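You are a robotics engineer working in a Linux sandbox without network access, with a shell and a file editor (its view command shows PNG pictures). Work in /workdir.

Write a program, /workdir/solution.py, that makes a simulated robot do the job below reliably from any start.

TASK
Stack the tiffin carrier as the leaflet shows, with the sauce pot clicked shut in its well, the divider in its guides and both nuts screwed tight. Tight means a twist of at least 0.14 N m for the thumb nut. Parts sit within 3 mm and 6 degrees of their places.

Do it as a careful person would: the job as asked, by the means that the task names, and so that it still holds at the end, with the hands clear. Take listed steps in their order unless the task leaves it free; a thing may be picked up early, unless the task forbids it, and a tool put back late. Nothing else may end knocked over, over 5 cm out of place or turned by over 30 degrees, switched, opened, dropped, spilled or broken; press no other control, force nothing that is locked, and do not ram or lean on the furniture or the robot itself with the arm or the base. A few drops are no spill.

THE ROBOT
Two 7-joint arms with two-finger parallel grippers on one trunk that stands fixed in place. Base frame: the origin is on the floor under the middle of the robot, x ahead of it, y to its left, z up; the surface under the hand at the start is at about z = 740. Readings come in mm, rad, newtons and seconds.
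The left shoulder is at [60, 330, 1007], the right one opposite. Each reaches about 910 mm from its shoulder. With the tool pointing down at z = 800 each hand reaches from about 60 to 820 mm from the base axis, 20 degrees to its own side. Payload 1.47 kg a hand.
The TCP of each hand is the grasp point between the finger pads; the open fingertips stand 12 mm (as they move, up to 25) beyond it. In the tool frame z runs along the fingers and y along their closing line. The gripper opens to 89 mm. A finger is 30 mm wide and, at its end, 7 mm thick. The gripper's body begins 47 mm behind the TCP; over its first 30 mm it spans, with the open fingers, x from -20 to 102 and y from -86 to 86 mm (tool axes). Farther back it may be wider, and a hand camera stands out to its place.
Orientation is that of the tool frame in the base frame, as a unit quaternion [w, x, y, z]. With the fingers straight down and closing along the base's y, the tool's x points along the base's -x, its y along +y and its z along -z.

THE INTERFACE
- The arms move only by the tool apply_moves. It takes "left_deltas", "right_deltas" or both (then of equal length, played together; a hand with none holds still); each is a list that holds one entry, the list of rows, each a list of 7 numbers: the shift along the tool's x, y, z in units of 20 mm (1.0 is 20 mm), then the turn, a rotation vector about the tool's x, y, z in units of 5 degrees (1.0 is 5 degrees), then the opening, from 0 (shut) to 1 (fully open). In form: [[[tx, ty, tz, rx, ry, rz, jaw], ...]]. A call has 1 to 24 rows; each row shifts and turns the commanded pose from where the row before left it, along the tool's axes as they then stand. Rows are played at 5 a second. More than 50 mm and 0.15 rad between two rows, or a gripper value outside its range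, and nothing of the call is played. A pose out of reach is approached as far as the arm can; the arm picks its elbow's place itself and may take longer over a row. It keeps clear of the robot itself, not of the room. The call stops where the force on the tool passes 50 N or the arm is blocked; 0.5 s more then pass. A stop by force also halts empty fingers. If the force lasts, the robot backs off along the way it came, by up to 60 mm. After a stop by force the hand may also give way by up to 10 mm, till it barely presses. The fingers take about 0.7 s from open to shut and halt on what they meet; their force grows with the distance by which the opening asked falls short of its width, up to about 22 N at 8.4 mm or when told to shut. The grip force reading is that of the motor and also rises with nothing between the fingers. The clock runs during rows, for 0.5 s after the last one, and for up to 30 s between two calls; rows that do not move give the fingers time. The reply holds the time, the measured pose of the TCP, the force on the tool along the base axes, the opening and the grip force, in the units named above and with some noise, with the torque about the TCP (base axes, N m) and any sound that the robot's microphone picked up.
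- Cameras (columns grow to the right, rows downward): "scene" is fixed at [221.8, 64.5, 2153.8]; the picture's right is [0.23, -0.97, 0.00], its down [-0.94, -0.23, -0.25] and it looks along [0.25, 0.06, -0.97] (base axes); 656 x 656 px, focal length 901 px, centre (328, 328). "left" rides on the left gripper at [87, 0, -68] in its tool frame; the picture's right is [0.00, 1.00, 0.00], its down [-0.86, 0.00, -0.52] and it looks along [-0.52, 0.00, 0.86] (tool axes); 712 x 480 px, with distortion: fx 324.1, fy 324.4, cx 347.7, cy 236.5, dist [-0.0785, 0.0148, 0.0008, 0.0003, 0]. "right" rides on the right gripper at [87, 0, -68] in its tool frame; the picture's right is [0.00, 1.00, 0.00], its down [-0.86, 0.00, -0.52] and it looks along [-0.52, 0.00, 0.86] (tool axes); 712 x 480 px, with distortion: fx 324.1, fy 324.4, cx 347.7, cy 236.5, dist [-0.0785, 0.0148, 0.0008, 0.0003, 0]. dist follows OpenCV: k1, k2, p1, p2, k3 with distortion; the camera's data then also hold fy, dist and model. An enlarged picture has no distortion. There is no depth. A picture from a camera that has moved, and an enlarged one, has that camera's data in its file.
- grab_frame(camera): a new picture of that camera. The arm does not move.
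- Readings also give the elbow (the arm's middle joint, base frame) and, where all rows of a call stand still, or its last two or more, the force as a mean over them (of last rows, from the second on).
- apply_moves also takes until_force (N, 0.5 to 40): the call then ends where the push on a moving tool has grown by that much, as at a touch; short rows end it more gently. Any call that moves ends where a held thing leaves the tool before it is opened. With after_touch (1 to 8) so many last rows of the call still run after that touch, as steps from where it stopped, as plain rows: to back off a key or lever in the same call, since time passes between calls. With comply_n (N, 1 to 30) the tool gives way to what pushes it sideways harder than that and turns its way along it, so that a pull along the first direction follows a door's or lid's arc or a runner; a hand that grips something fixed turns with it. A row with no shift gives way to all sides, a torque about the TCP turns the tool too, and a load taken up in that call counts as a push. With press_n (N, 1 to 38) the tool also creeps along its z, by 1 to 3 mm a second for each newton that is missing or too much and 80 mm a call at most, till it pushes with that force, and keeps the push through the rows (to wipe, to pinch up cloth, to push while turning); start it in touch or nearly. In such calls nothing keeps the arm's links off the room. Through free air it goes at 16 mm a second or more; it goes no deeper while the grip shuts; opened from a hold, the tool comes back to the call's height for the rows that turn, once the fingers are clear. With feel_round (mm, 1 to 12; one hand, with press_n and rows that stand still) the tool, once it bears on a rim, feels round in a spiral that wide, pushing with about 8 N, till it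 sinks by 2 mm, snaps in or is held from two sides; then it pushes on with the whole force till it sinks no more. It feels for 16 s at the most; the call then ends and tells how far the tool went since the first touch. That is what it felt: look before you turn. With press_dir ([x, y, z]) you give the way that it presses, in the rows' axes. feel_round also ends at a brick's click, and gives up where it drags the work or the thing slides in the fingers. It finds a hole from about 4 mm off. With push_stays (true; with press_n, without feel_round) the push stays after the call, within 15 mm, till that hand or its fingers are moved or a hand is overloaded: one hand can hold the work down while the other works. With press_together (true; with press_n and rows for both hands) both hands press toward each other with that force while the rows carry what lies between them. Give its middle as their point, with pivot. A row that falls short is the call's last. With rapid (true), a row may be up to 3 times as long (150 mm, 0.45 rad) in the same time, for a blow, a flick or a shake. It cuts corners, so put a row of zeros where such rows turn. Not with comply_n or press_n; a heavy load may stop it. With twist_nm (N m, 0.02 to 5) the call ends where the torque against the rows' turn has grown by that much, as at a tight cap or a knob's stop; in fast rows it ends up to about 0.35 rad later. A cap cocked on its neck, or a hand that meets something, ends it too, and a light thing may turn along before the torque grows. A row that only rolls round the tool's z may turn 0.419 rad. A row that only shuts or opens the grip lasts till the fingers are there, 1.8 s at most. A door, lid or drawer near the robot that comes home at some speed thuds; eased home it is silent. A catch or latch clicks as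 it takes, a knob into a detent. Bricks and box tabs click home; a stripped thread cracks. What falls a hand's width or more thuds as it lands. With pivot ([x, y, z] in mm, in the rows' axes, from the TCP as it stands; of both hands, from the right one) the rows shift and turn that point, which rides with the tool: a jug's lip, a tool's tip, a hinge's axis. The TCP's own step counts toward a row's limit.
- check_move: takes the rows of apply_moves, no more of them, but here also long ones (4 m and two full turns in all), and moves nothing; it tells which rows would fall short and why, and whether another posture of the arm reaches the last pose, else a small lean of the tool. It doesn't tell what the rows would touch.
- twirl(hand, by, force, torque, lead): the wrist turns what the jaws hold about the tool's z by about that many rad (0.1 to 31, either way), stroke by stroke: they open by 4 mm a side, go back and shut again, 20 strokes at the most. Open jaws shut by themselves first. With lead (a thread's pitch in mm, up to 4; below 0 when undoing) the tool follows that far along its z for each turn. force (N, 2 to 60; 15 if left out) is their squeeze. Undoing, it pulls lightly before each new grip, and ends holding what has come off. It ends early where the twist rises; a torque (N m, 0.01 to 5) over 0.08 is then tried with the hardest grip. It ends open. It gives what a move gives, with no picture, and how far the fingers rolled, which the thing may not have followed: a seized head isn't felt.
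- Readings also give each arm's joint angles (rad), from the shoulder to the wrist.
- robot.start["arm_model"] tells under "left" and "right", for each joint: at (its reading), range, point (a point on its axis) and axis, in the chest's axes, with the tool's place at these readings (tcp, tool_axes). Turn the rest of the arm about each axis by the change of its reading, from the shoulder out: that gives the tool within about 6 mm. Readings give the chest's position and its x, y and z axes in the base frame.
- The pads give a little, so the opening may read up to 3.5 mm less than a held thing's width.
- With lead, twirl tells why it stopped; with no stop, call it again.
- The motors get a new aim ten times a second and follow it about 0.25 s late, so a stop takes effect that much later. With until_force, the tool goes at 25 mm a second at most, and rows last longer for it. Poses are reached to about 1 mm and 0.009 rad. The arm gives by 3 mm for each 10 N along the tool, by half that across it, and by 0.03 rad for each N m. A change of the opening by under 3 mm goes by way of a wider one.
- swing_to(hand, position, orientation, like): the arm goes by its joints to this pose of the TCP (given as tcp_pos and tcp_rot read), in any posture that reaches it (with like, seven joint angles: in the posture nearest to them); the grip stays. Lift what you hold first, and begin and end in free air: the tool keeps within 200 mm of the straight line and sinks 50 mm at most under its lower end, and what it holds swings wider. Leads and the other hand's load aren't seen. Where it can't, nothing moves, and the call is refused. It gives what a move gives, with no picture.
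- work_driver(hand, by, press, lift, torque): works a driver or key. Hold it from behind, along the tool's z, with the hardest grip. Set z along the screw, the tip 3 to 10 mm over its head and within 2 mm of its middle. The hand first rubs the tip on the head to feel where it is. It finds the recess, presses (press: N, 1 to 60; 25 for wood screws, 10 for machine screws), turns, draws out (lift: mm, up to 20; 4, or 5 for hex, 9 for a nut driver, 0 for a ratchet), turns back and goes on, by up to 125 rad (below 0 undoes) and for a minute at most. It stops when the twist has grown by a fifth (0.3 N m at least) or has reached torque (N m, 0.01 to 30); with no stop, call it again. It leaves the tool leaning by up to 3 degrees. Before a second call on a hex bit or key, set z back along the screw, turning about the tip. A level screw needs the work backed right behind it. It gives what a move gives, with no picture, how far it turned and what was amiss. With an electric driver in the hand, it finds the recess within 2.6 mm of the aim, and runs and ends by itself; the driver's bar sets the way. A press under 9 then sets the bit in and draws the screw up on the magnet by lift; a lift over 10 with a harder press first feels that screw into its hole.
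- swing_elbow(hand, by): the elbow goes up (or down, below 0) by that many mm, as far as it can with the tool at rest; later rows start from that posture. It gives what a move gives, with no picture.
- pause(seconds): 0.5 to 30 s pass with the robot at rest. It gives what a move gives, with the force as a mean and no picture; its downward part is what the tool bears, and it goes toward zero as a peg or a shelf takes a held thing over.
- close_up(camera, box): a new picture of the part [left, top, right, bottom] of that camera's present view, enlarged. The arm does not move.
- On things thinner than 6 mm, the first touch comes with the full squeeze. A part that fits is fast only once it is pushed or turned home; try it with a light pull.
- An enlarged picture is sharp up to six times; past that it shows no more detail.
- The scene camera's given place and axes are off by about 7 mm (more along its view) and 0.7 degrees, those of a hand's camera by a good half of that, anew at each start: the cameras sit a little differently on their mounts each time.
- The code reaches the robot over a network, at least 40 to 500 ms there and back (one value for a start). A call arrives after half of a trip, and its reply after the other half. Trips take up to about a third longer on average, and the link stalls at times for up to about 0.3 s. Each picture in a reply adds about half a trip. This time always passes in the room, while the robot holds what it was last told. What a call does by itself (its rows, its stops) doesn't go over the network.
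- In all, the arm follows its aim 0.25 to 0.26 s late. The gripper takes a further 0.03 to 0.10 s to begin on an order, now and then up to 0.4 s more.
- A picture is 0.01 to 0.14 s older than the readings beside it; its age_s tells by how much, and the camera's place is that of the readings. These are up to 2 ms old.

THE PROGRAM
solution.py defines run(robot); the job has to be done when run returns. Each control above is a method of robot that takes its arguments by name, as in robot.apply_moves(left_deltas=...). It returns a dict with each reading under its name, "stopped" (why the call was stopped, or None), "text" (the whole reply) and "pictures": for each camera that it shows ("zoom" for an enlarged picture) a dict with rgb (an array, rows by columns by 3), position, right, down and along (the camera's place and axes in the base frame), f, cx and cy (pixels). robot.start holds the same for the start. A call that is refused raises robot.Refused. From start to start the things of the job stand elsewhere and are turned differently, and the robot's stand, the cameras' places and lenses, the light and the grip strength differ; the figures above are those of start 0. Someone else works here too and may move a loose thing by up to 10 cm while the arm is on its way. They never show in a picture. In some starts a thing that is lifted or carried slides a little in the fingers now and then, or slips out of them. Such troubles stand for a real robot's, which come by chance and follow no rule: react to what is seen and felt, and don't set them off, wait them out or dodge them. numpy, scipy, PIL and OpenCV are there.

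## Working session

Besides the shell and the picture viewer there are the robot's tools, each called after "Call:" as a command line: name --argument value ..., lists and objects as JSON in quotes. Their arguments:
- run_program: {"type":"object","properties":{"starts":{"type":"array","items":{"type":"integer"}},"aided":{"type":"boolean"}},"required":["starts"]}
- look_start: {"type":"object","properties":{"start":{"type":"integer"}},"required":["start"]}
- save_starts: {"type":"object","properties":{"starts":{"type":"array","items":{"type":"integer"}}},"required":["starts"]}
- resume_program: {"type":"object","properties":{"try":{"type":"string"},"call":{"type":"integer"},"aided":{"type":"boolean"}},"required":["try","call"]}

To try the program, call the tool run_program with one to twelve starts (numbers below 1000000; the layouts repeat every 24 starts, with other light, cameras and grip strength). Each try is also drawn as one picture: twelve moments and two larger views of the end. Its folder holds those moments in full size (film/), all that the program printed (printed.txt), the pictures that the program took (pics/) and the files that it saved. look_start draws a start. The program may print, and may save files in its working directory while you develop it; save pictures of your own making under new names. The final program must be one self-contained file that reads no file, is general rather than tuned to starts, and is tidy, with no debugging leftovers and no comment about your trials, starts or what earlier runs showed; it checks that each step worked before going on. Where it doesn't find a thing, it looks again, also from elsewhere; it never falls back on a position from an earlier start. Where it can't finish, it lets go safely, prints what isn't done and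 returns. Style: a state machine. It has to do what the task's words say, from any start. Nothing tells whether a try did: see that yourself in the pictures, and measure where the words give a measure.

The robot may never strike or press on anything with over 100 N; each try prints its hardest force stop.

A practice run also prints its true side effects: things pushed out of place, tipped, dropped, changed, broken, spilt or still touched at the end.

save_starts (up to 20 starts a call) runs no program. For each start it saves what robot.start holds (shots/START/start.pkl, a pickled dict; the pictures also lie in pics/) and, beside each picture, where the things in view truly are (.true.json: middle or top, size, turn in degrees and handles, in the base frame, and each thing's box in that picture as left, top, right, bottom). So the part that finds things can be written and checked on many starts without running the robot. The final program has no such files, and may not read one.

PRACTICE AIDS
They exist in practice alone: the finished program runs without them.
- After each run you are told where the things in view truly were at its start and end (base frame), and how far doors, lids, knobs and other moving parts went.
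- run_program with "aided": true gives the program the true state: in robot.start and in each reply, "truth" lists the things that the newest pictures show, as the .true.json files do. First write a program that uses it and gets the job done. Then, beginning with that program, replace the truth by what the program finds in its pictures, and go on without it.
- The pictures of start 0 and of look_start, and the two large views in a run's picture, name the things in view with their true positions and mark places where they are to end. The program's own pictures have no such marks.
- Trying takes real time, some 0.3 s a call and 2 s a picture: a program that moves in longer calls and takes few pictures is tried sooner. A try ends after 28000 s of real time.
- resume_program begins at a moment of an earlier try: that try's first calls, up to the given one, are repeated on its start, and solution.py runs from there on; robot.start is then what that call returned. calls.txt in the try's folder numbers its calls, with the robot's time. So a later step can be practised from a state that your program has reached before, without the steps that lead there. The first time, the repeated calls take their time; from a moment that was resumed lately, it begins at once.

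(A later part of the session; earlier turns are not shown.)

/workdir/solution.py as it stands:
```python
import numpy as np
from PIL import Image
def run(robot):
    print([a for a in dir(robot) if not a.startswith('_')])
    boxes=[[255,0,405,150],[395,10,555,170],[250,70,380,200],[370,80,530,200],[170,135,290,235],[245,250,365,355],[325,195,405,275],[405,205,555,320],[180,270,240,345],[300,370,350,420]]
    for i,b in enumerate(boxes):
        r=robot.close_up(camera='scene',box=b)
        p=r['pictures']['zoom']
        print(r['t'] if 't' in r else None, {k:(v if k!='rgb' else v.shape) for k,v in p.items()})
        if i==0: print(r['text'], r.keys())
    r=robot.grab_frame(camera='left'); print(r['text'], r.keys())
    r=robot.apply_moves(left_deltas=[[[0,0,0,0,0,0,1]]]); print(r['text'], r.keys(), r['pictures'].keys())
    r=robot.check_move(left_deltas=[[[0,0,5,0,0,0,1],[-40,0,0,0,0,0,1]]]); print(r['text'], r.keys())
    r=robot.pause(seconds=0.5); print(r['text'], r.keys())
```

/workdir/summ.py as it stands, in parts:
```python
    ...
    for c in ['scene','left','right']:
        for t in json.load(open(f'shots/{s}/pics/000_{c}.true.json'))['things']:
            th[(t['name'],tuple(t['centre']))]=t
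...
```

View /tmp/m.png

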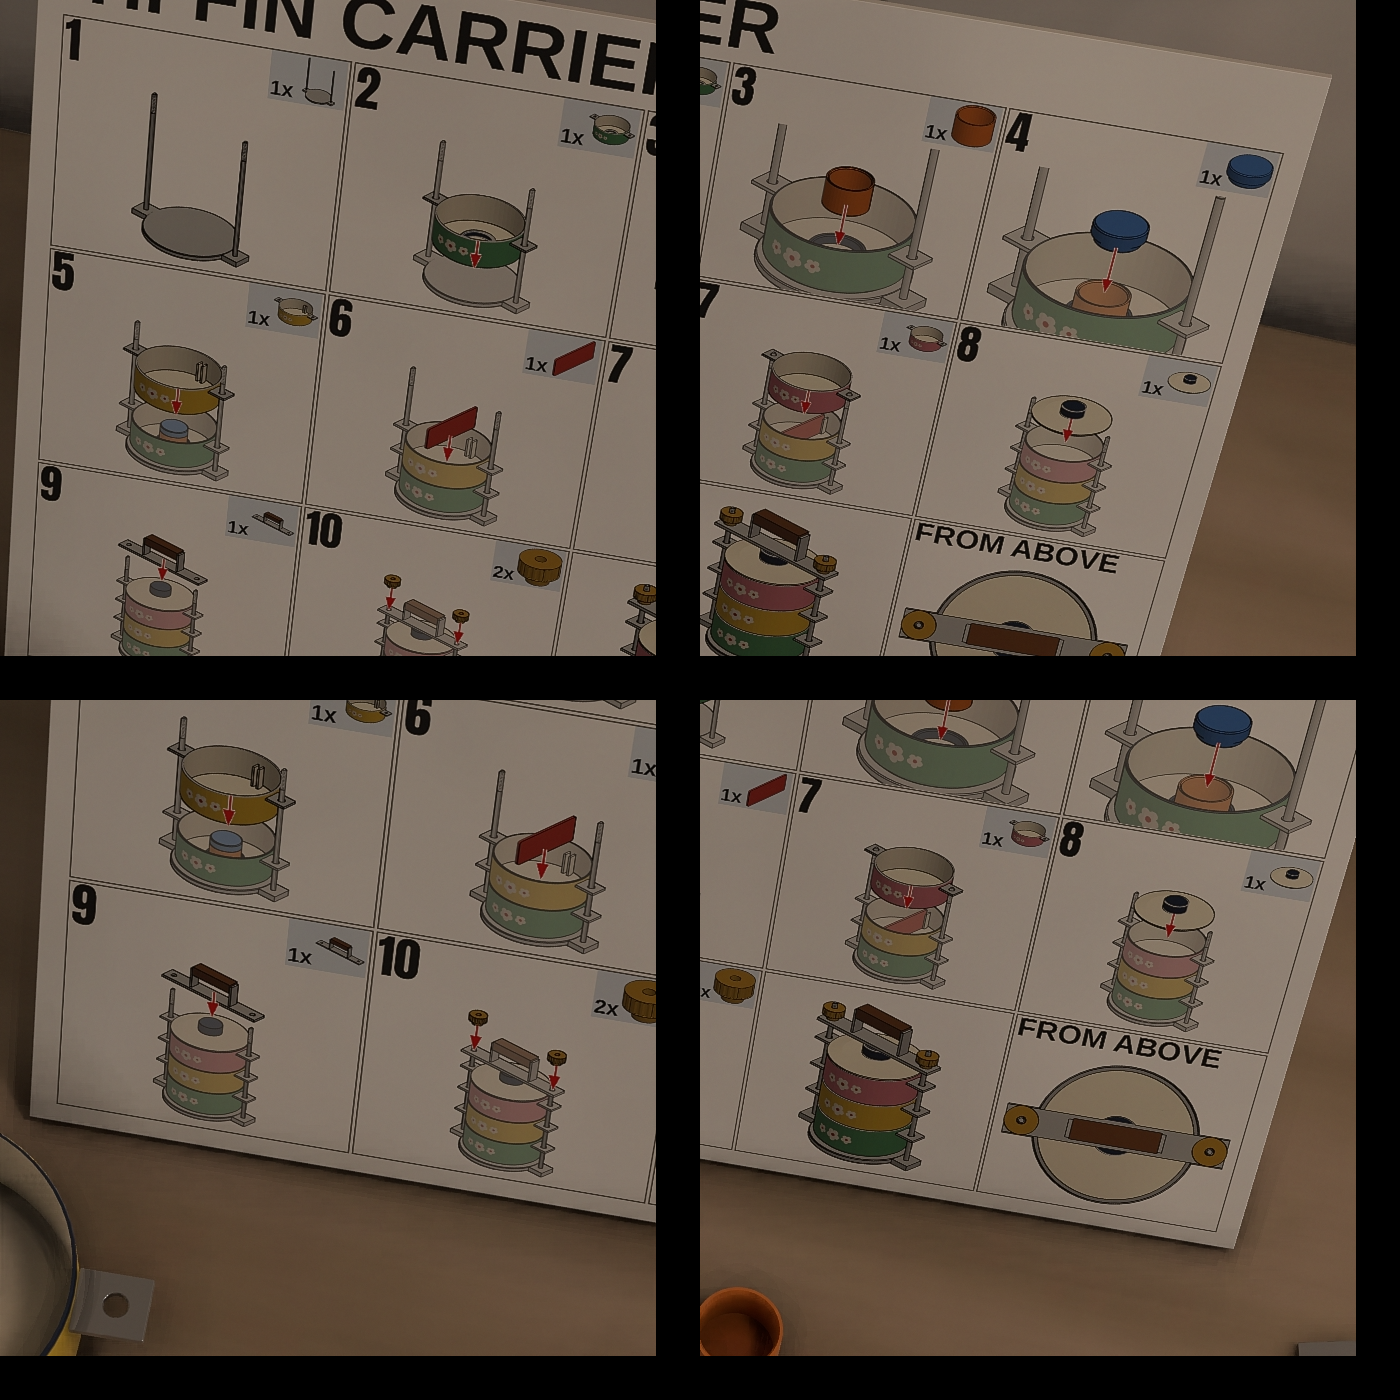

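View /tmp/m2.png

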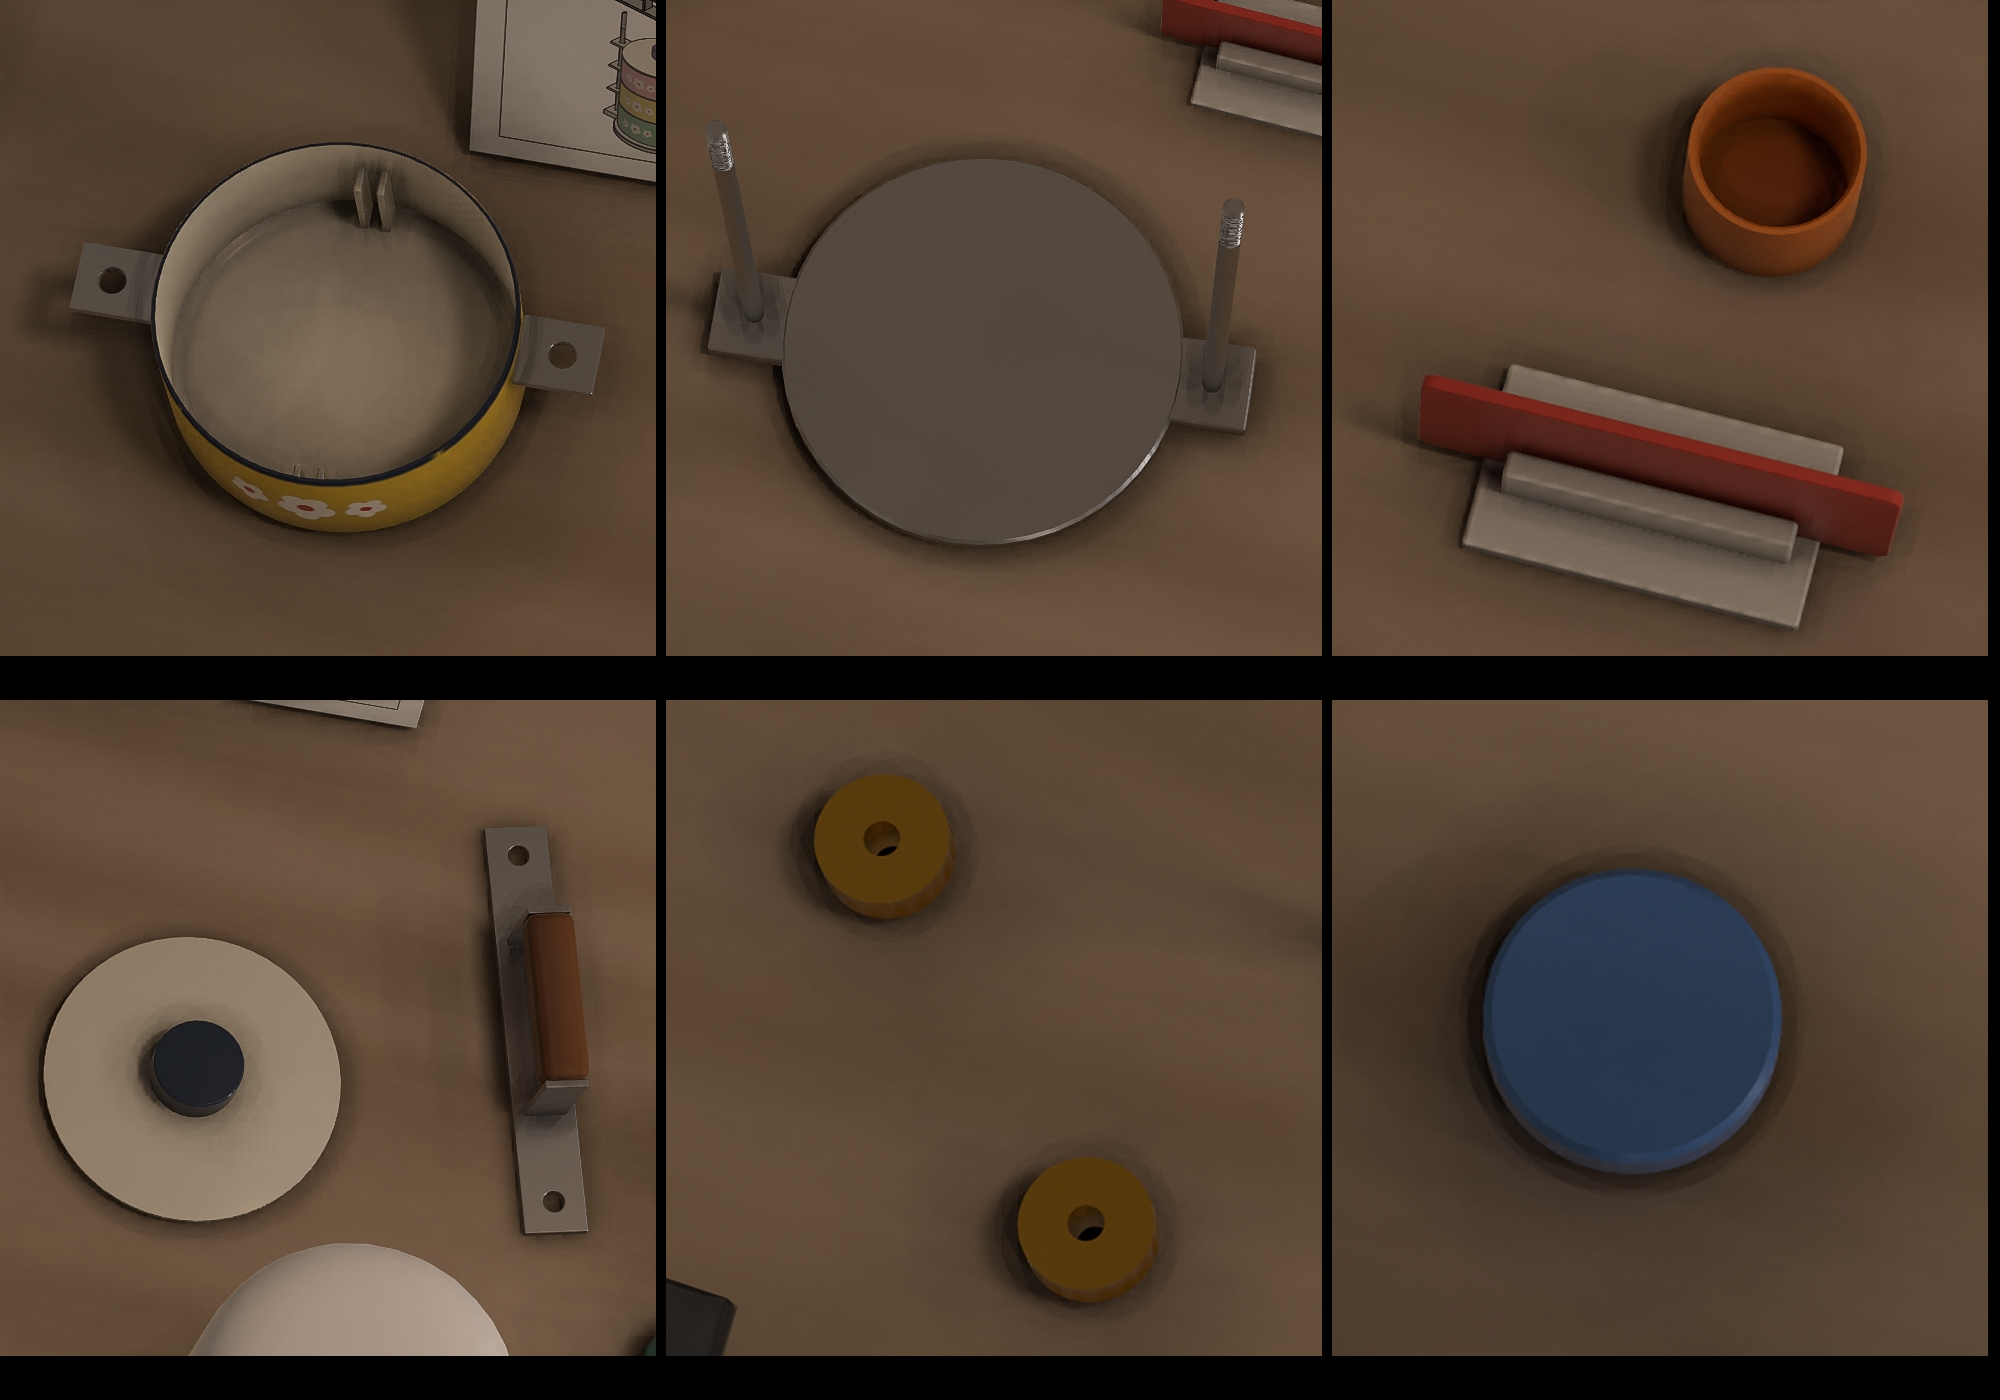

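```bash
cd /workdir; mkdir -p dev; cat > dev/reach.py <<'E'
import pickle,numpy as np
from scipy.spatial.transform import Rotation as R
for s in [0,1,2,7]:
    d=pickle.load(open(f'shots/{s}/start.pkl','rb'))
    print(s,d['chest position'],d['left_tcp_pos'],d['left_tcp_rot'],d['left_joint angles'],d['left_elbow'],d['right_tcp_pos'],d['right_tcp_rot'],d['right_joint angles'])
    for h in ['left','right']:
        m=d['arm_model'][h]
        P=np.array(m['point']);A=np.array(m['axis']);A/=np.linalg.norm(A,axis=1)[:,None]
        # move to zero
        q=-np.array(m['at']);Rr=np.eye(3);t=np.zeros(3);P0=[];A0=[]
        for i in range(7):
            P0.append(Rr@P[i]+t);A0.append(Rr@A[i])
            Ri=R.from_rotvec(A[i]*q[i]).as_matrix()
            t=Rr@(P[i]-Ri@P[i])+t;Rr=Rr@Ri
        if s==0:
            print(h,np.round(P0,1).tolist(),np.round(A0,2).tolist(),np.round(Rr@m['tcp']+t,1),np.round(Rr@np.array(m['tool_axes']).T,2).tolist())
for s in range(24):
    d=pickle.load(open(f'shots/{s}/start.pkl','rb'))
    p=d['pictures']
    print(s,np.round(d['left_tcp_pos']),np.round(d['right_tcp_pos']),np.round(d['left_elbow']),np.round(p['scene']['position']),p['scene']['f'],p['scene']['rgb'].shape[:2],p['left']['f'],p['left']['rgb'].shape[:2],p['right']['f'],np.round(p['left']['position']-d['left_tcp_pos']),np.round(p['left']['along'],2))
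E
python3 dev/reach.py
```

```text
0 [0.1, 0.0, 1006.9] [429.9, 368.1, 1031.5] [0.0, 0.0, 1.0, 0.0] [-1.058, -0.539, 0.766, 2.199, 0.374, 1.365, 2.695] [34.2, 206.0, 1280.0] [459.7, -54.6, 1022.0] [0.0, 0.0, 1.0, 0.0] [0.538, 0.023, 0.066, 1.855, -0.002, 1.264, -2.538]
left [[60.0, 330.0, 0.0], [60.0, 330.0, 0.0], [60.0, 330.0, 293.0], [112.6, 330.0, 293.0], [35.1, 330.1, 635.4], [35.1, 330.1, 635.4], [-40.9, 330.0, 732.4]] [[0.0, 0.0, -1.0], [-0.0, 1.0, 0.0], [-0.0, -0.0, -1.0], [-0.0, 1.0, 0.0], [0.0, 0.0, -1.0], [0.0, 1.0, 0.0], [0.0, -0.0, -1.0]] [-40.9 330.  882.2] [[-1.0, 0.0, -0.0], [-0.0, -1.0, 0.0], [-0.0, 0.0, 1.0]]
right [[60.0, -330.0, 0.0], [60.0, -330.0, 0.0], [60.0, -330.0, 293.0], [112.5, -330.0, 293.0], [35.0, -330.0, 635.5], [35.0, -330.0, 635.5], [-41.1, -330.0, 732.5]] [[0.0, 0.0, 1.0], [0.0, 1.0, 0.0], [-0.0, 0.0, 1.0], [0.0, 1.0, -0.0], [0.0, 0.0, 1.0], [0.0, 1.0, -0.0], [-0.0, -0.0, 1.0]] [ -41.1 -330.   882.3] [[-1.0, -0.0, -0.0], [0.0, -1.0, -0.0], [-0.0, -0.0, 1.0]]
1 [-0.2, 0.0, 1006.9] [396.2, 358.3, 1043.2] [0.0, 0.0, 1.0, 0.0] [-0.71, -0.562, 0.485, 2.271, 0.257, 1.386, 2.803] [-13.0, 237.3, 1280.1] [460.7, -39.5, 1021.1] [0.0, 0.0, 1.0, 0.0] [0.278, 0.061, 0.361, 1.817, -0.023, 1.267, -2.498]
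2 [-0.1, 0.2, 1007.0] [502.1, 380.1, 1034.6] [0.0, 0.0, 1.0, 0.0] [-0.49, -0.122, 0.354, 1.972, 0.045, 1.285, 2.991] [79.8, 321.5, 1307.2] [462.5, -18.9, 983.1] [0.0, 0.0, 1.0, 0.0] [0.426, 0.124, 0.246, 1.85, -0.033, 1.173, -2.459]
7 [0.0, -0.0, 1007.1] [444.1, 381.6, 1031.0] [0.0, 0.0, 1.0, 0.0] [-0.969, -0.422, 0.702, 2.162, 0.276, 1.319, 2.759] [39.6, 241.5, 1288.8] [491.9, 1.4, 1058.8] [0.0, 0.001, 1.0, 0.0] [0.438, 0.237, 0.255, 1.489, -0.061, 1.422, -2.445]
0 [ 430.  368. 1032.] [ 460.  -55. 1022.] [  34.  206. 1280.] [ 222.   64. 2154.] 901.2 (656, 656) 324.1 (480, 712) 324.1 [-87.  -0.  68.] [ 0.52  0.   -0.86]
1 [ 396.  358. 1043.] [ 461.  -40. 1021.] [ -13.  237. 1280.] [ 216.  185. 1786.] 697.2 (656, 656) 324.1 (480, 712) 324.1 [-86.   0.  68.] [ 0.52 -0.   -0.86]
2 [ 502.  380. 1035.] [462. -19. 983.] [  80.  322. 1307.] [ 291.  -60. 1816.] 717.9 (656, 656) 324.1 (480, 712) 324.1 [-86.   1.  68.] [ 0.52  0.   -0.86]
3 [ 396.  240. 1075.] [ 455.  -83. 1049.] [ -10.  365. 1292.] [ 370.   45. 1881.] 691.0 (656, 656) 324.1 (480, 712) 324.1 [-86.  -0.  68.] [ 0.52  0.   -0.86]
4 [ 381.  429. 1062.] [527. -23. 999.] [  31.  188. 1266.] [ 444.  178. 1785.] 669.3 (656, 656) 324.1 (480, 712) 324.1 [-87.  -0.  68.] [ 0.52 -0.   -0.86]
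5 [ 423.  326. 1017.] [ 404. -535. 1074.] [  15.  190. 1270.] [ 241.   90. 1862.] 802.3 (656, 656) 324.1 (480, 712) 324.1 [-87.   0.  68.] [ 0.52  0.   -0.86]
6 [ 464.  402. 1001.] [ 448. -115.  996.] [  48.  313. 1302.] [ 416.  177. 1858.] 694.1 (656, 656) 324.1 (480, 712) 324.1 [-87.   0.  68.] [ 0.52 -0.   -0.86]
7 [ 444.  382. 1031.] [4.920e+02 1.000e+00 1.059e+03] [  40.  242. 1289.] [ 435.  398. 1788.] 704.9 (656, 656) 324.1 (480, 712) 324.1 [-86.   1.  68.] [ 0.52  0.   -0.86]
8 [ 495.  303. 1016.] [ 390.  -40. 1065.] [  75.  364. 1302.] [ 168.  288. 2150.] 901.2 (656, 656) 324.1 (480, 712) 324.1 [-88.   0.  68.] [ 0.52  0.   -0.86]
9 [ 456.  279. 1026.] [ 402. -538. 1088.] [  35.  356. 1302.] [ 277. -556. 1726.] 740.3 (656, 656) 324.1 (480, 712) 324.1 [-87.  -0.  68.] [ 0.52  0.   -0.86]
10 [ 468.  302. 1033.] [ 389.  -41. 1072.] [  43.  355. 1302.] [ 441.  159. 1812.] 736.7 (656, 656) 324.1 (480, 712) 324.1 [-87.   0.  68.] [ 0.52 -0.   -0.86]
11 [ 405.  223. 1086.] [ 449. -112. 1036.] [   7.  365. 1296.] [ 447.   42. 1769.] 772.0 (656, 656) 324.1 (480, 712) 324.1 [-87.  -1.  68.] [ 0.52  0.   -0.86]
12 [ 389.  250. 1080.] [ 446. -121. 1035.] [ -17.  366. 1293.] [ 254.  -62. 1808.] 774.4 (656, 656) 324.1 (480, 712) 324.1 [-86.  -0.  68.] [ 0.52  0.   -0.86]
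13 [ 456.  450. 1053.] [ 435. -470. 1002.] [  79.  254. 1293.] [ 396.  -76. 1873.] 820.6 (656, 656) 324.1 (480, 712) 324.1 [-86.   0.  68.] [ 0.52  0.   -0.86]
14 [464. 265. 996.] [ 441. -139. 1048.] [  52.  365. 1304.] [ 416.  268. 1816.] 584.0 (656, 656) 324.1 (480, 712) 324.1 [-86.   0.  68.] [ 0.52  0.   -0.86]
15 [ 381.  374. 1079.] [ 459.  -57. 1047.] [ -15.  224. 1276.] [ 316.  194. 1786.] 630.6 (656, 656) 324.1 (480, 712) 324.1 [-86.   0.  68.] [ 0.51  0.   -0.86]
16 [ 396.  240. 1054.] [457. -72. 989.] [ -12.  367. 1295.] [ 404.  278. 1804.] 773.4 (656, 656) 324.1 (480, 712) 324.1 [-87.   0.  68.] [ 0.52  0.   -0.86]
17 [ 387.  254. 1090.] [ 384.  -74. 1087.] [ -22.  364. 1292.] [ 460.   83. 1764.] 740.5 (656, 656) 324.1 (480, 712) 324.1 [-87.   0.  68.] [ 0.52  0.   -0.86]
18 [ 432.  313. 1016.] [ 390.  -41. 1056.] [  21.  200. 1271.] [ 415.   13. 1784.] 737.5 (656, 656) 324.1 (480, 712) 324.1 [-86.  -0.  68.] [ 0.52  0.   -0.86]
19 [ 422.  360. 1090.] [ 463.    6. 1077.] [  40.  182. 1264.] [ 264.  197. 1748.] 842.1 (656, 656) 324.1 (480, 712) 324.1 [-87.   0.  68.] [ 0.52  0.   -0.86]
20 [ 371.  276. 1072.] [ 486.  -79. 1050.] [ -30.  166. 1239.] [ 329.  267. 1790.] 667.0 (656, 656) 324.1 (480, 712) 324.1 [-87.   0.  68.] [ 0.52 -0.   -0.86]
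21 [ 439.  354. 1002.] [ 387.  -59. 1084.] [  35.  223. 1281.] [ 383.  328. 1825.] 588.7 (656, 656) 324.1 (480, 712) 324.1 [-86.  -0.  68.] [ 0.52 -0.   -0.86]
22 [ 475.  339. 1021.] [ 482.  -94. 1047.] [  61.  244. 1292.] [ 337.  110. 1733.] 706.4 (656, 656) 324.1 (480, 712) 324.1 [-87.   0.  68.] [ 0.52 -0.   -0.86]
23 [ 380.  264. 1077.] [ 387.  -58. 1083.] [ -33.  365. 1288.] [ 225.   76. 1772.] 664.4 (656, 656) 324.1 (480, 712) 324.1 [-87.   0.  68.] [ 0.52  0.   -0.86]
```

```bash
cd /workdir; cat > dev/lib0.py <<'E'
import numpy as np, pickle, json
from scipy.spatial.transform import Rotation as Rot
def pose(r,h):
    q=r[h+'_tcp_rot']; T=np.eye(4); T[:3,:3]=Rot.from_quat([q[1],q[2],q[3],q[0]]).as_matrix(); T[:3,3]=r[h+'_tcp_pos']; return T
def mk(p,R):
    T=np.eye(4);T[:3,:3]=R;T[:3,3]=p;return T
def rz(d): return Rot.from_euler('z',d,degrees=True).as_matrix()
def rx(d): return Rot.from_euler('x',d,degrees=True).as_matrix()
def ry(d): return Rot.from_euler('y',d,degrees=True).as_matrix()
DOWN=np.diag([-1.,1,-1])
def down(yaw): return rz(yaw)@DOWN
def rows(T0,T1,jaw,step=45,turn=0.13,n=None):
    rv=Rot.from_matrix(T0[:3,:3].T@T1[:3,:3]).as_rotvec(); d=T1[:3,3]-T0[:3,3]
    n=n or max(1,int(np.ceil(max(np.linalg.norm(d)/step,np.linalg.norm(rv)/turn))))
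    out=[]
    for i in range(n):
        R=T0[:3,:3]@Rot.from_rotvec(rv*i/n).as_matrix()
        out.append([float(x) for x in (*(R.T@d/n/20),*(np.degrees(rv/n)/5),jaw)])
    return out
class Bot:
    def __init__(s,robot):
        s.robot=robot; s.r=robot.start; s.jaw={'left':1.,'right':1.}; s.log=[]
        if 'left_tcp_pos' not in s.r: s.r=robot.pause(seconds=0.5)
    def T(s,h): return pose(s.r,h)
    def play(s,h,rs,**k):
        for i in range(0,len(rs),24):
            s.r=s.robot.apply_moves(**{h+'_deltas':[rs[i:i+24]]},**k)
            if s.r['stopped']: print('STOP',s.r['stopped']); break
        return s.r
    def go(s,h,p=None,R=None,jaw=None,step=45,turn=0.13,**k):
        T0=s.T(h); T1=mk(T0[:3,3] if p is None else p,T0[:3,:3] if R is None else R)
        if jaw is not None: s.jaw[h]=jaw
        s.play(h,rows(T0,T1,s.jaw[h],step,turn),**k)
        T=s.T(h)
        print('go',h,np.round(T1[:3,3],1),'err',np.round(T[:3,3]-T1[:3,3],2),np.round(np.degrees(Rot.from_matrix(T[:3,:3]@T1[:3,:3].T).as_rotvec()),2),'w',s.r[h+'_width'],'F',s.r[h+'_wrist_force'],'q',s.r[h+'_joint angles'],'t',s.r['t'])
        return s.r
    def grip(s,h,j):
        s.jaw[h]=j; s.play(h,[[0,0,0,0,0,0,j]]*2); print('grip',j,s.r[h+'_width'],s.r[h+'_grasp_force'])
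    def shot(s,cam,box=None,tag=''):
        r=s.robot.grab_frame(camera=cam) if box is None else s.robot.close_up(camera=cam,box=[int(b) for b in box])
        p=r['pictures'][cam if box is None else 'zoom']
        p=dict(p); p['cam']=cam; p['tag']=tag; p['T']={h:s.T(h) for h in('left','right')}; p['w']={h:s.r[h+'_width'] for h in('left','right')}
        s.log.append(p); return p
    def save(s): pickle.dump(s.log,open('log.pkl','wb'))
def proj(p,X):
    d=np.asarray(X,float)-p['position']; z=d@p['along']
    x=d@p['right']/z; y=d@p['down']/z
    if 'dist' in p:
        k1,k2,p1,p2,k3=p['dist']; r2=x*x+y*y; g=1+k1*r2+k2*r2*r2+k3*r2**3
        x,y=x*g+2*p1*x*y+p2*(r2+2*x*x),y*g+p1*(r2+2*y*y)+2*p2*x*y
    return np.stack([p['cx']+p['f']*x,p['cy']+p.get('fy',p['f'])*y],-1)
E
cat dev/lib0.py > solution.py; cat >> solution.py <<'E'
def run(robot):
    import os; print(os.getcwd(), os.listdir('.')[:10])
    b=Bot(robot); sc=robot.start['pictures']['scene']
    b.go('left',[330,368,1080])
    # tool z along +y, tool x up
    R=np.array([[0,0,1],[1,0,0],[0,1,0]],float).T
    R=rx(90)@DOWN
    b.go('right',[400,60,1050],R)
    c=proj(sc,[400,-30,1050]); box=[c[0]-170,c[1]-170,c[0]+170,c[1]+170]
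    b.shot('scene',box)
    b.go('right',R=R@rz(90))
    for j in (1,0.5,0.2,0):
        b.grip('right',j); b.shot('scene',box)
    b.go('right',R=R)
    b.shot('scene',box)
    b.shot('right')
    b.save()
E
```

```text
(no output)
```

Call:
run_program --starts '[0]'

```text
start 0: the program ran to its end; ended at 19 s after 15 calls; force stops 0; side effects: none; picture: runs/004_start0/film.png
truly, at the start (base frame, mm): tiffin frame middle [605.0, 175.0, 832.0], turned -86.0 degrees; green tiffin tin middle [427.0, 404.0, 762.0], turned -100.0 degrees; yellow tiffin tin middle [774.0, 336.0, 762.0], turned -87.0 degrees; pink tiffin tin middle [547.0, -111.0, 762.0], turned -106.0 degrees; divider middle [715.0, 97.0, 761.0], turned -91.0 degrees; sauce pot middle [785.0, 88.0, 752.0], turned -12.0 degrees; tiffin lid middle [715.0, -46.0, 752.0], turned -97.0 degrees; tiffin handle middle [766.0, -169.0, 761.0], turned 16.0 degrees; sauce pot stopper middle [471.0, 110.0, 747.0], turned 154.0 degrees; thumb nut middle [534.0, 293.0, 748.0], turned -172.0 degrees; thumb nut middle [596.0, 349.0, 748.0], turned -76.0 degrees; pink hood middle [560.0, -255.0, 763.0], turned -90.0 degrees; teal hood middle [645.0, -255.0, 763.0], turned -90.0 degrees; divider holder middle [715.0, 97.0, 748.0], turned -91.0 degrees; pink collar middle [560.0, -340.0, 749.0], turned -90.0 degrees; yellow hood middle [730.0, -255.0, 763.0], turned -90.0 degrees
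truly, at the end (base frame, mm): tiffin frame middle [605.0, 175.0, 832.0], turned -86.0 degrees; green tiffin tin middle [427.0, 404.0, 762.0], turned -100.0 degrees; yellow tiffin tin middle [774.0, 336.0, 762.0], turned -87.0 degrees; pink tiffin tin middle [547.0, -111.0, 762.0], turned -106.0 degrees; divider middle [715.0, 97.0, 761.0], turned -91.0 degrees; sauce pot middle [785.0, 88.0, 752.0], turned -12.0 degrees; tiffin lid middle [715.0, -46.0, 752.0], turned -97.0 degrees; tiffin handle middle [766.0, -169.0, 761.0], turned 16.0 degrees; sauce pot stopper middle [471.0, 110.0, 747.0], turned 154.0 degrees; thumb nut middle [534.0, 293.0, 748.0], turned -172.0 degrees; thumb nut middle [596.0, 349.0, 748.0], turned -76.0 degrees; divider holder middle [715.0, 97.0, 748.0], turned -91.0 degrees
/workdir/runs/004_start0 ['.link', 'solution.py', 'printed.txt', 'pics']
go left [ 330.  368. 1080.] err [ 1.  -1.9  0.2] [ 0.   -0.34  0.  ] w 89.0 F [-0.3, -0.4, -0.2] q [-0.935, -0.846, 0.489, 2.299, 0.363, 1.621, 2.566] t 1.3
go right [ 400.   60. 1050.] err [-0.2 -0.1 -0.5] [0.   0.   0.16] w 88.5 F [0.0, 0.2, 0.0] q [2.203, -1.492, -1.456, 2.581, 0.079, -0.072, -3.081] t 5.0
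go right [ 399.8   59.9 1049.5] err [-0.2  0.4  1.4] [-0.11  0.11 -0.  ] w 88.5 F [0.1, 0.0, -0.1] q [2.208, -1.463, -1.374, 2.559, 0.501, -0.068, -1.845] t 8.6
grip 1 88.5 0.0
grip 0.5 44.9 0.0
grip 0.2 18.2 0.0
grip 0 0.0 17.5
go right [ 399.4   60.3 1050.8] err [ 0.2 -0.4 -0.4] [-0.16  0.16 -0.32] w 0.0 F [0.2, 0.6, 0.4] q [2.208, -1.506, -1.531, 2.58, -0.314, -0.086, -2.754] t 18.5
```

```bash
cd /workdir; cat > dev/v1.py <<'E'
import sys; sys.path.insert(0,'dev')
from lib0 import *; import cv2
L=pickle.load(open('runs/004_start0/log.pkl','rb'))
ims=[]
for i,p in enumerate(L[:6]):
    im=cv2.resize(p['rgb'],None,fx=1.5,fy=1.5,interpolation=cv2.INTER_CUBIC); T=p['T']['right']
    im=np.clip(255*(im/255.)**0.6,0,255).astype(np.uint8)
    ax=0 if abs(T[2,0])<0.5 else 1
    def P(a,z):
        v=np.zeros(3); v[ax]=a; v[2]=z; return tuple(int(x) for x in np.round(proj(p,T[:3,3]+T[:3,:3]@v)*1.5))
    for z in range(-240,41,20):
        cv2.line(im,P(-100,z),P(120,z),(0,255,0) if z%100==0 else (0,110,110),1); cv2.putText(im,str(z),P(125,z),0,0.35,(255,255,0))
    for a in range(-100,121,20):
        cv2.line(im,P(a,-240),P(a,40),(0,255,0) if a%100==0 else (0,110,110),1); cv2.putText(im,'xy'[ax]+str(a),P(a,70),0,0.4,(255,255,0))
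    ims.append(im[190:780,120:900])
W=np.vstack([np.hstack(ims[0:2]),np.hstack([ims[2],ims[4]])])
cv2.imwrite('/tmp/m.png',W[...,::-1])
E
python3 dev/v1.py
```

```text
(no output)
```

View /tmp/m.png

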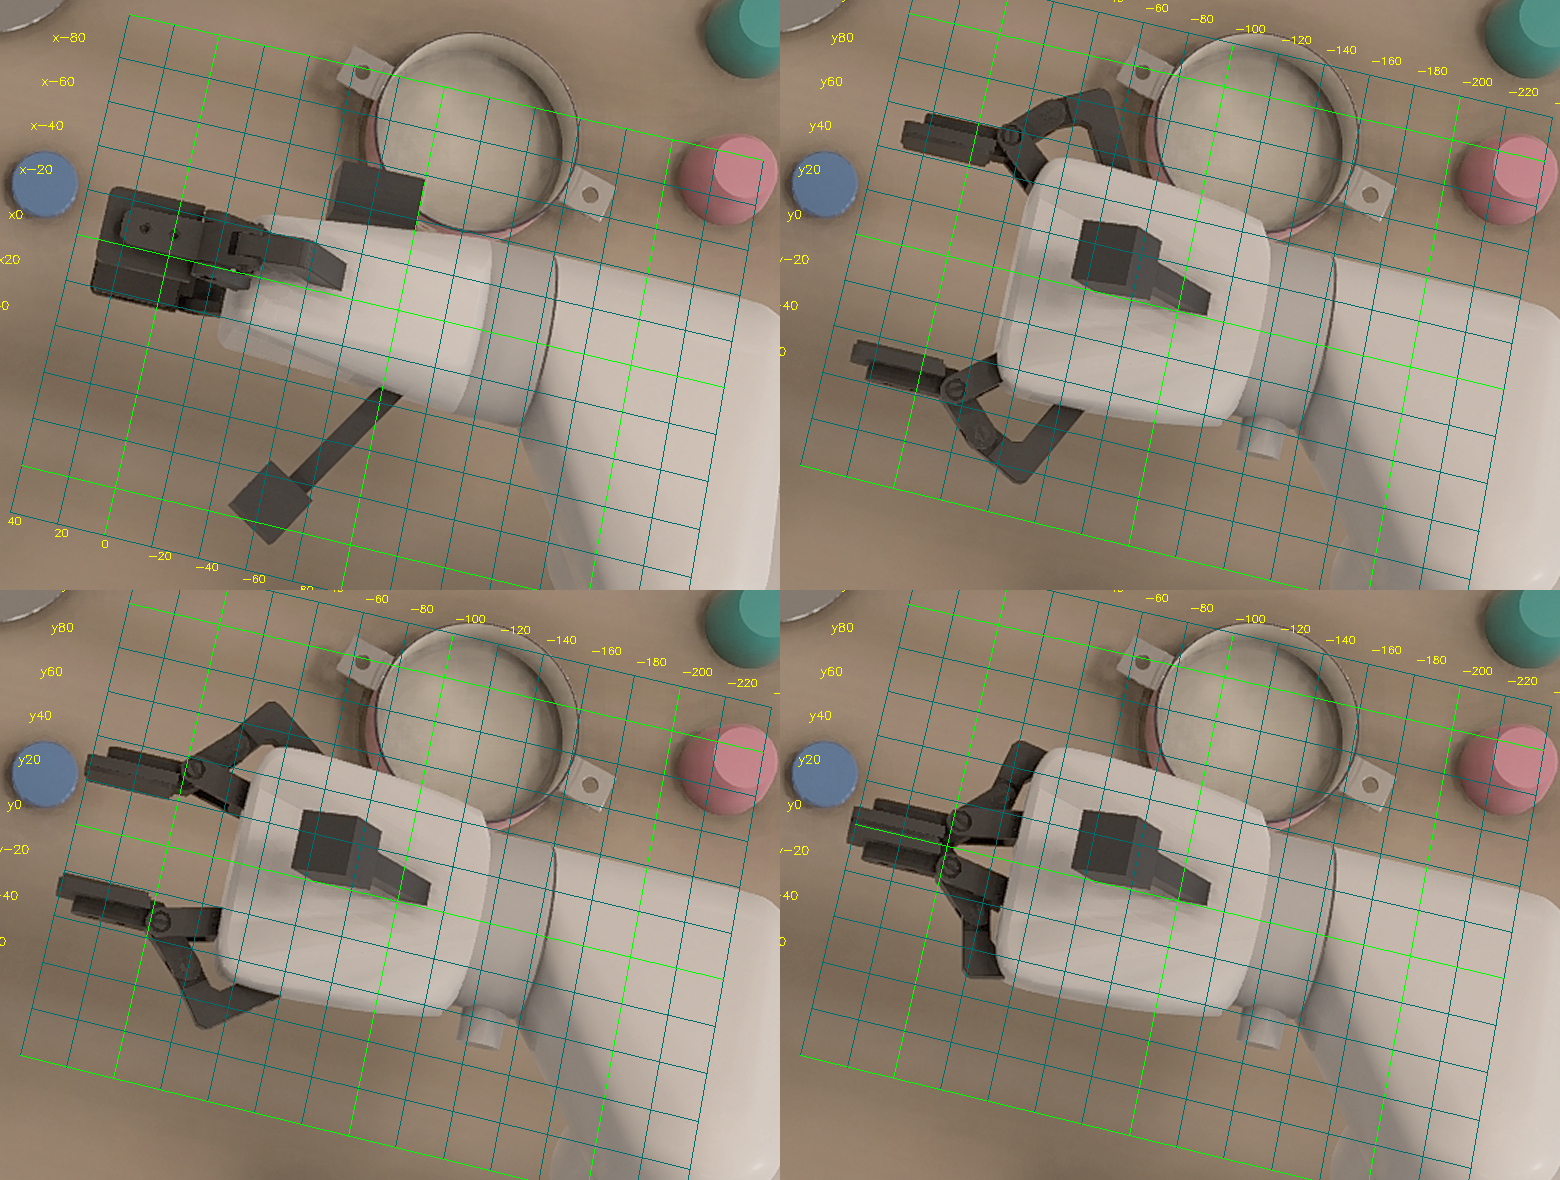

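```bash
cd /workdir; cat > dev/v2.py <<'E'
import sys; sys.path.insert(0,'dev')
from lib0 import *; import cv2
ims=[]
for s in range(24):
    d=pickle.load(open(f'shots/{s}/start.pkl','rb')); p=d['pictures']['scene']
    xs=np.arange(1100,200,-3.); ys=np.arange(720,-420,-3.)
    X=np.stack([*np.meshgrid(xs,ys,indexing='ij'),np.full((len(xs),len(ys)),740.)],-1)
    uv=proj(p,X).astype(np.float32)
    im=cv2.remap(p['rgb'],uv[...,0],uv[...,1],cv2.INTER_LINEAR)
    for y in (600,500): cv2.line(im,(int((720-y)/3),0),(int((720-y)/3),300),(0,255,0),1)
    for x in (900,300): cv2.line(im,(0,int((1100-x)/3)),(380,int((1100-x)/3)),(0,255,0),1)
    cv2.putText(im,str(s),(3,15),0,0.5,(255,255,0))
    ims.append(im)
    for c in ['scene','right']:
        h=[(t['centre'],t['yaw']) for t in json.load(open(f'shots/{s}/pics/000_{c}.true.json'))['things'] if t['name']=='yellow hood']
        if h: print(s,h,end='; ');break
ims.append(ims[0]*0)
W=np.vstack([np.hstack(ims[i*5:i*5+5]) for i in range(5)])
cv2.imwrite('/tmp/m.png',W[...,::-1])
E
python3 dev/v2.py
```

```text
0 [([730.0, -255.0, 763.0], -90.0)]; 1 [([730.0, -255.0, 763.0], -90.0)]; 2 [([730.0, -255.0, 763.0], -90.0)]; 3 [([730.0, -255.0, 763.0], -90.0)]; 4 [([730.0, -155.0, 763.0], -90.0)]; 6 [([730.0, -255.0, 763.0], -90.0)]; 7 [([730.0, -205.0, 763.0], -90.0)]; 11 [([730.0, -255.0, 763.0], -90.0)]; 15 [([730.0, -255.0, 763.0], -90.0)]; 16 [([730.0, -255.0, 763.0], -90.0)]; 19 [([730.0, -155.0, 763.0], -90.0)]; 20 [([730.0, -255.0, 763.0], -90.0)]; 22 [([730.0, -255.0, 763.0], -90.0)]; 
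```

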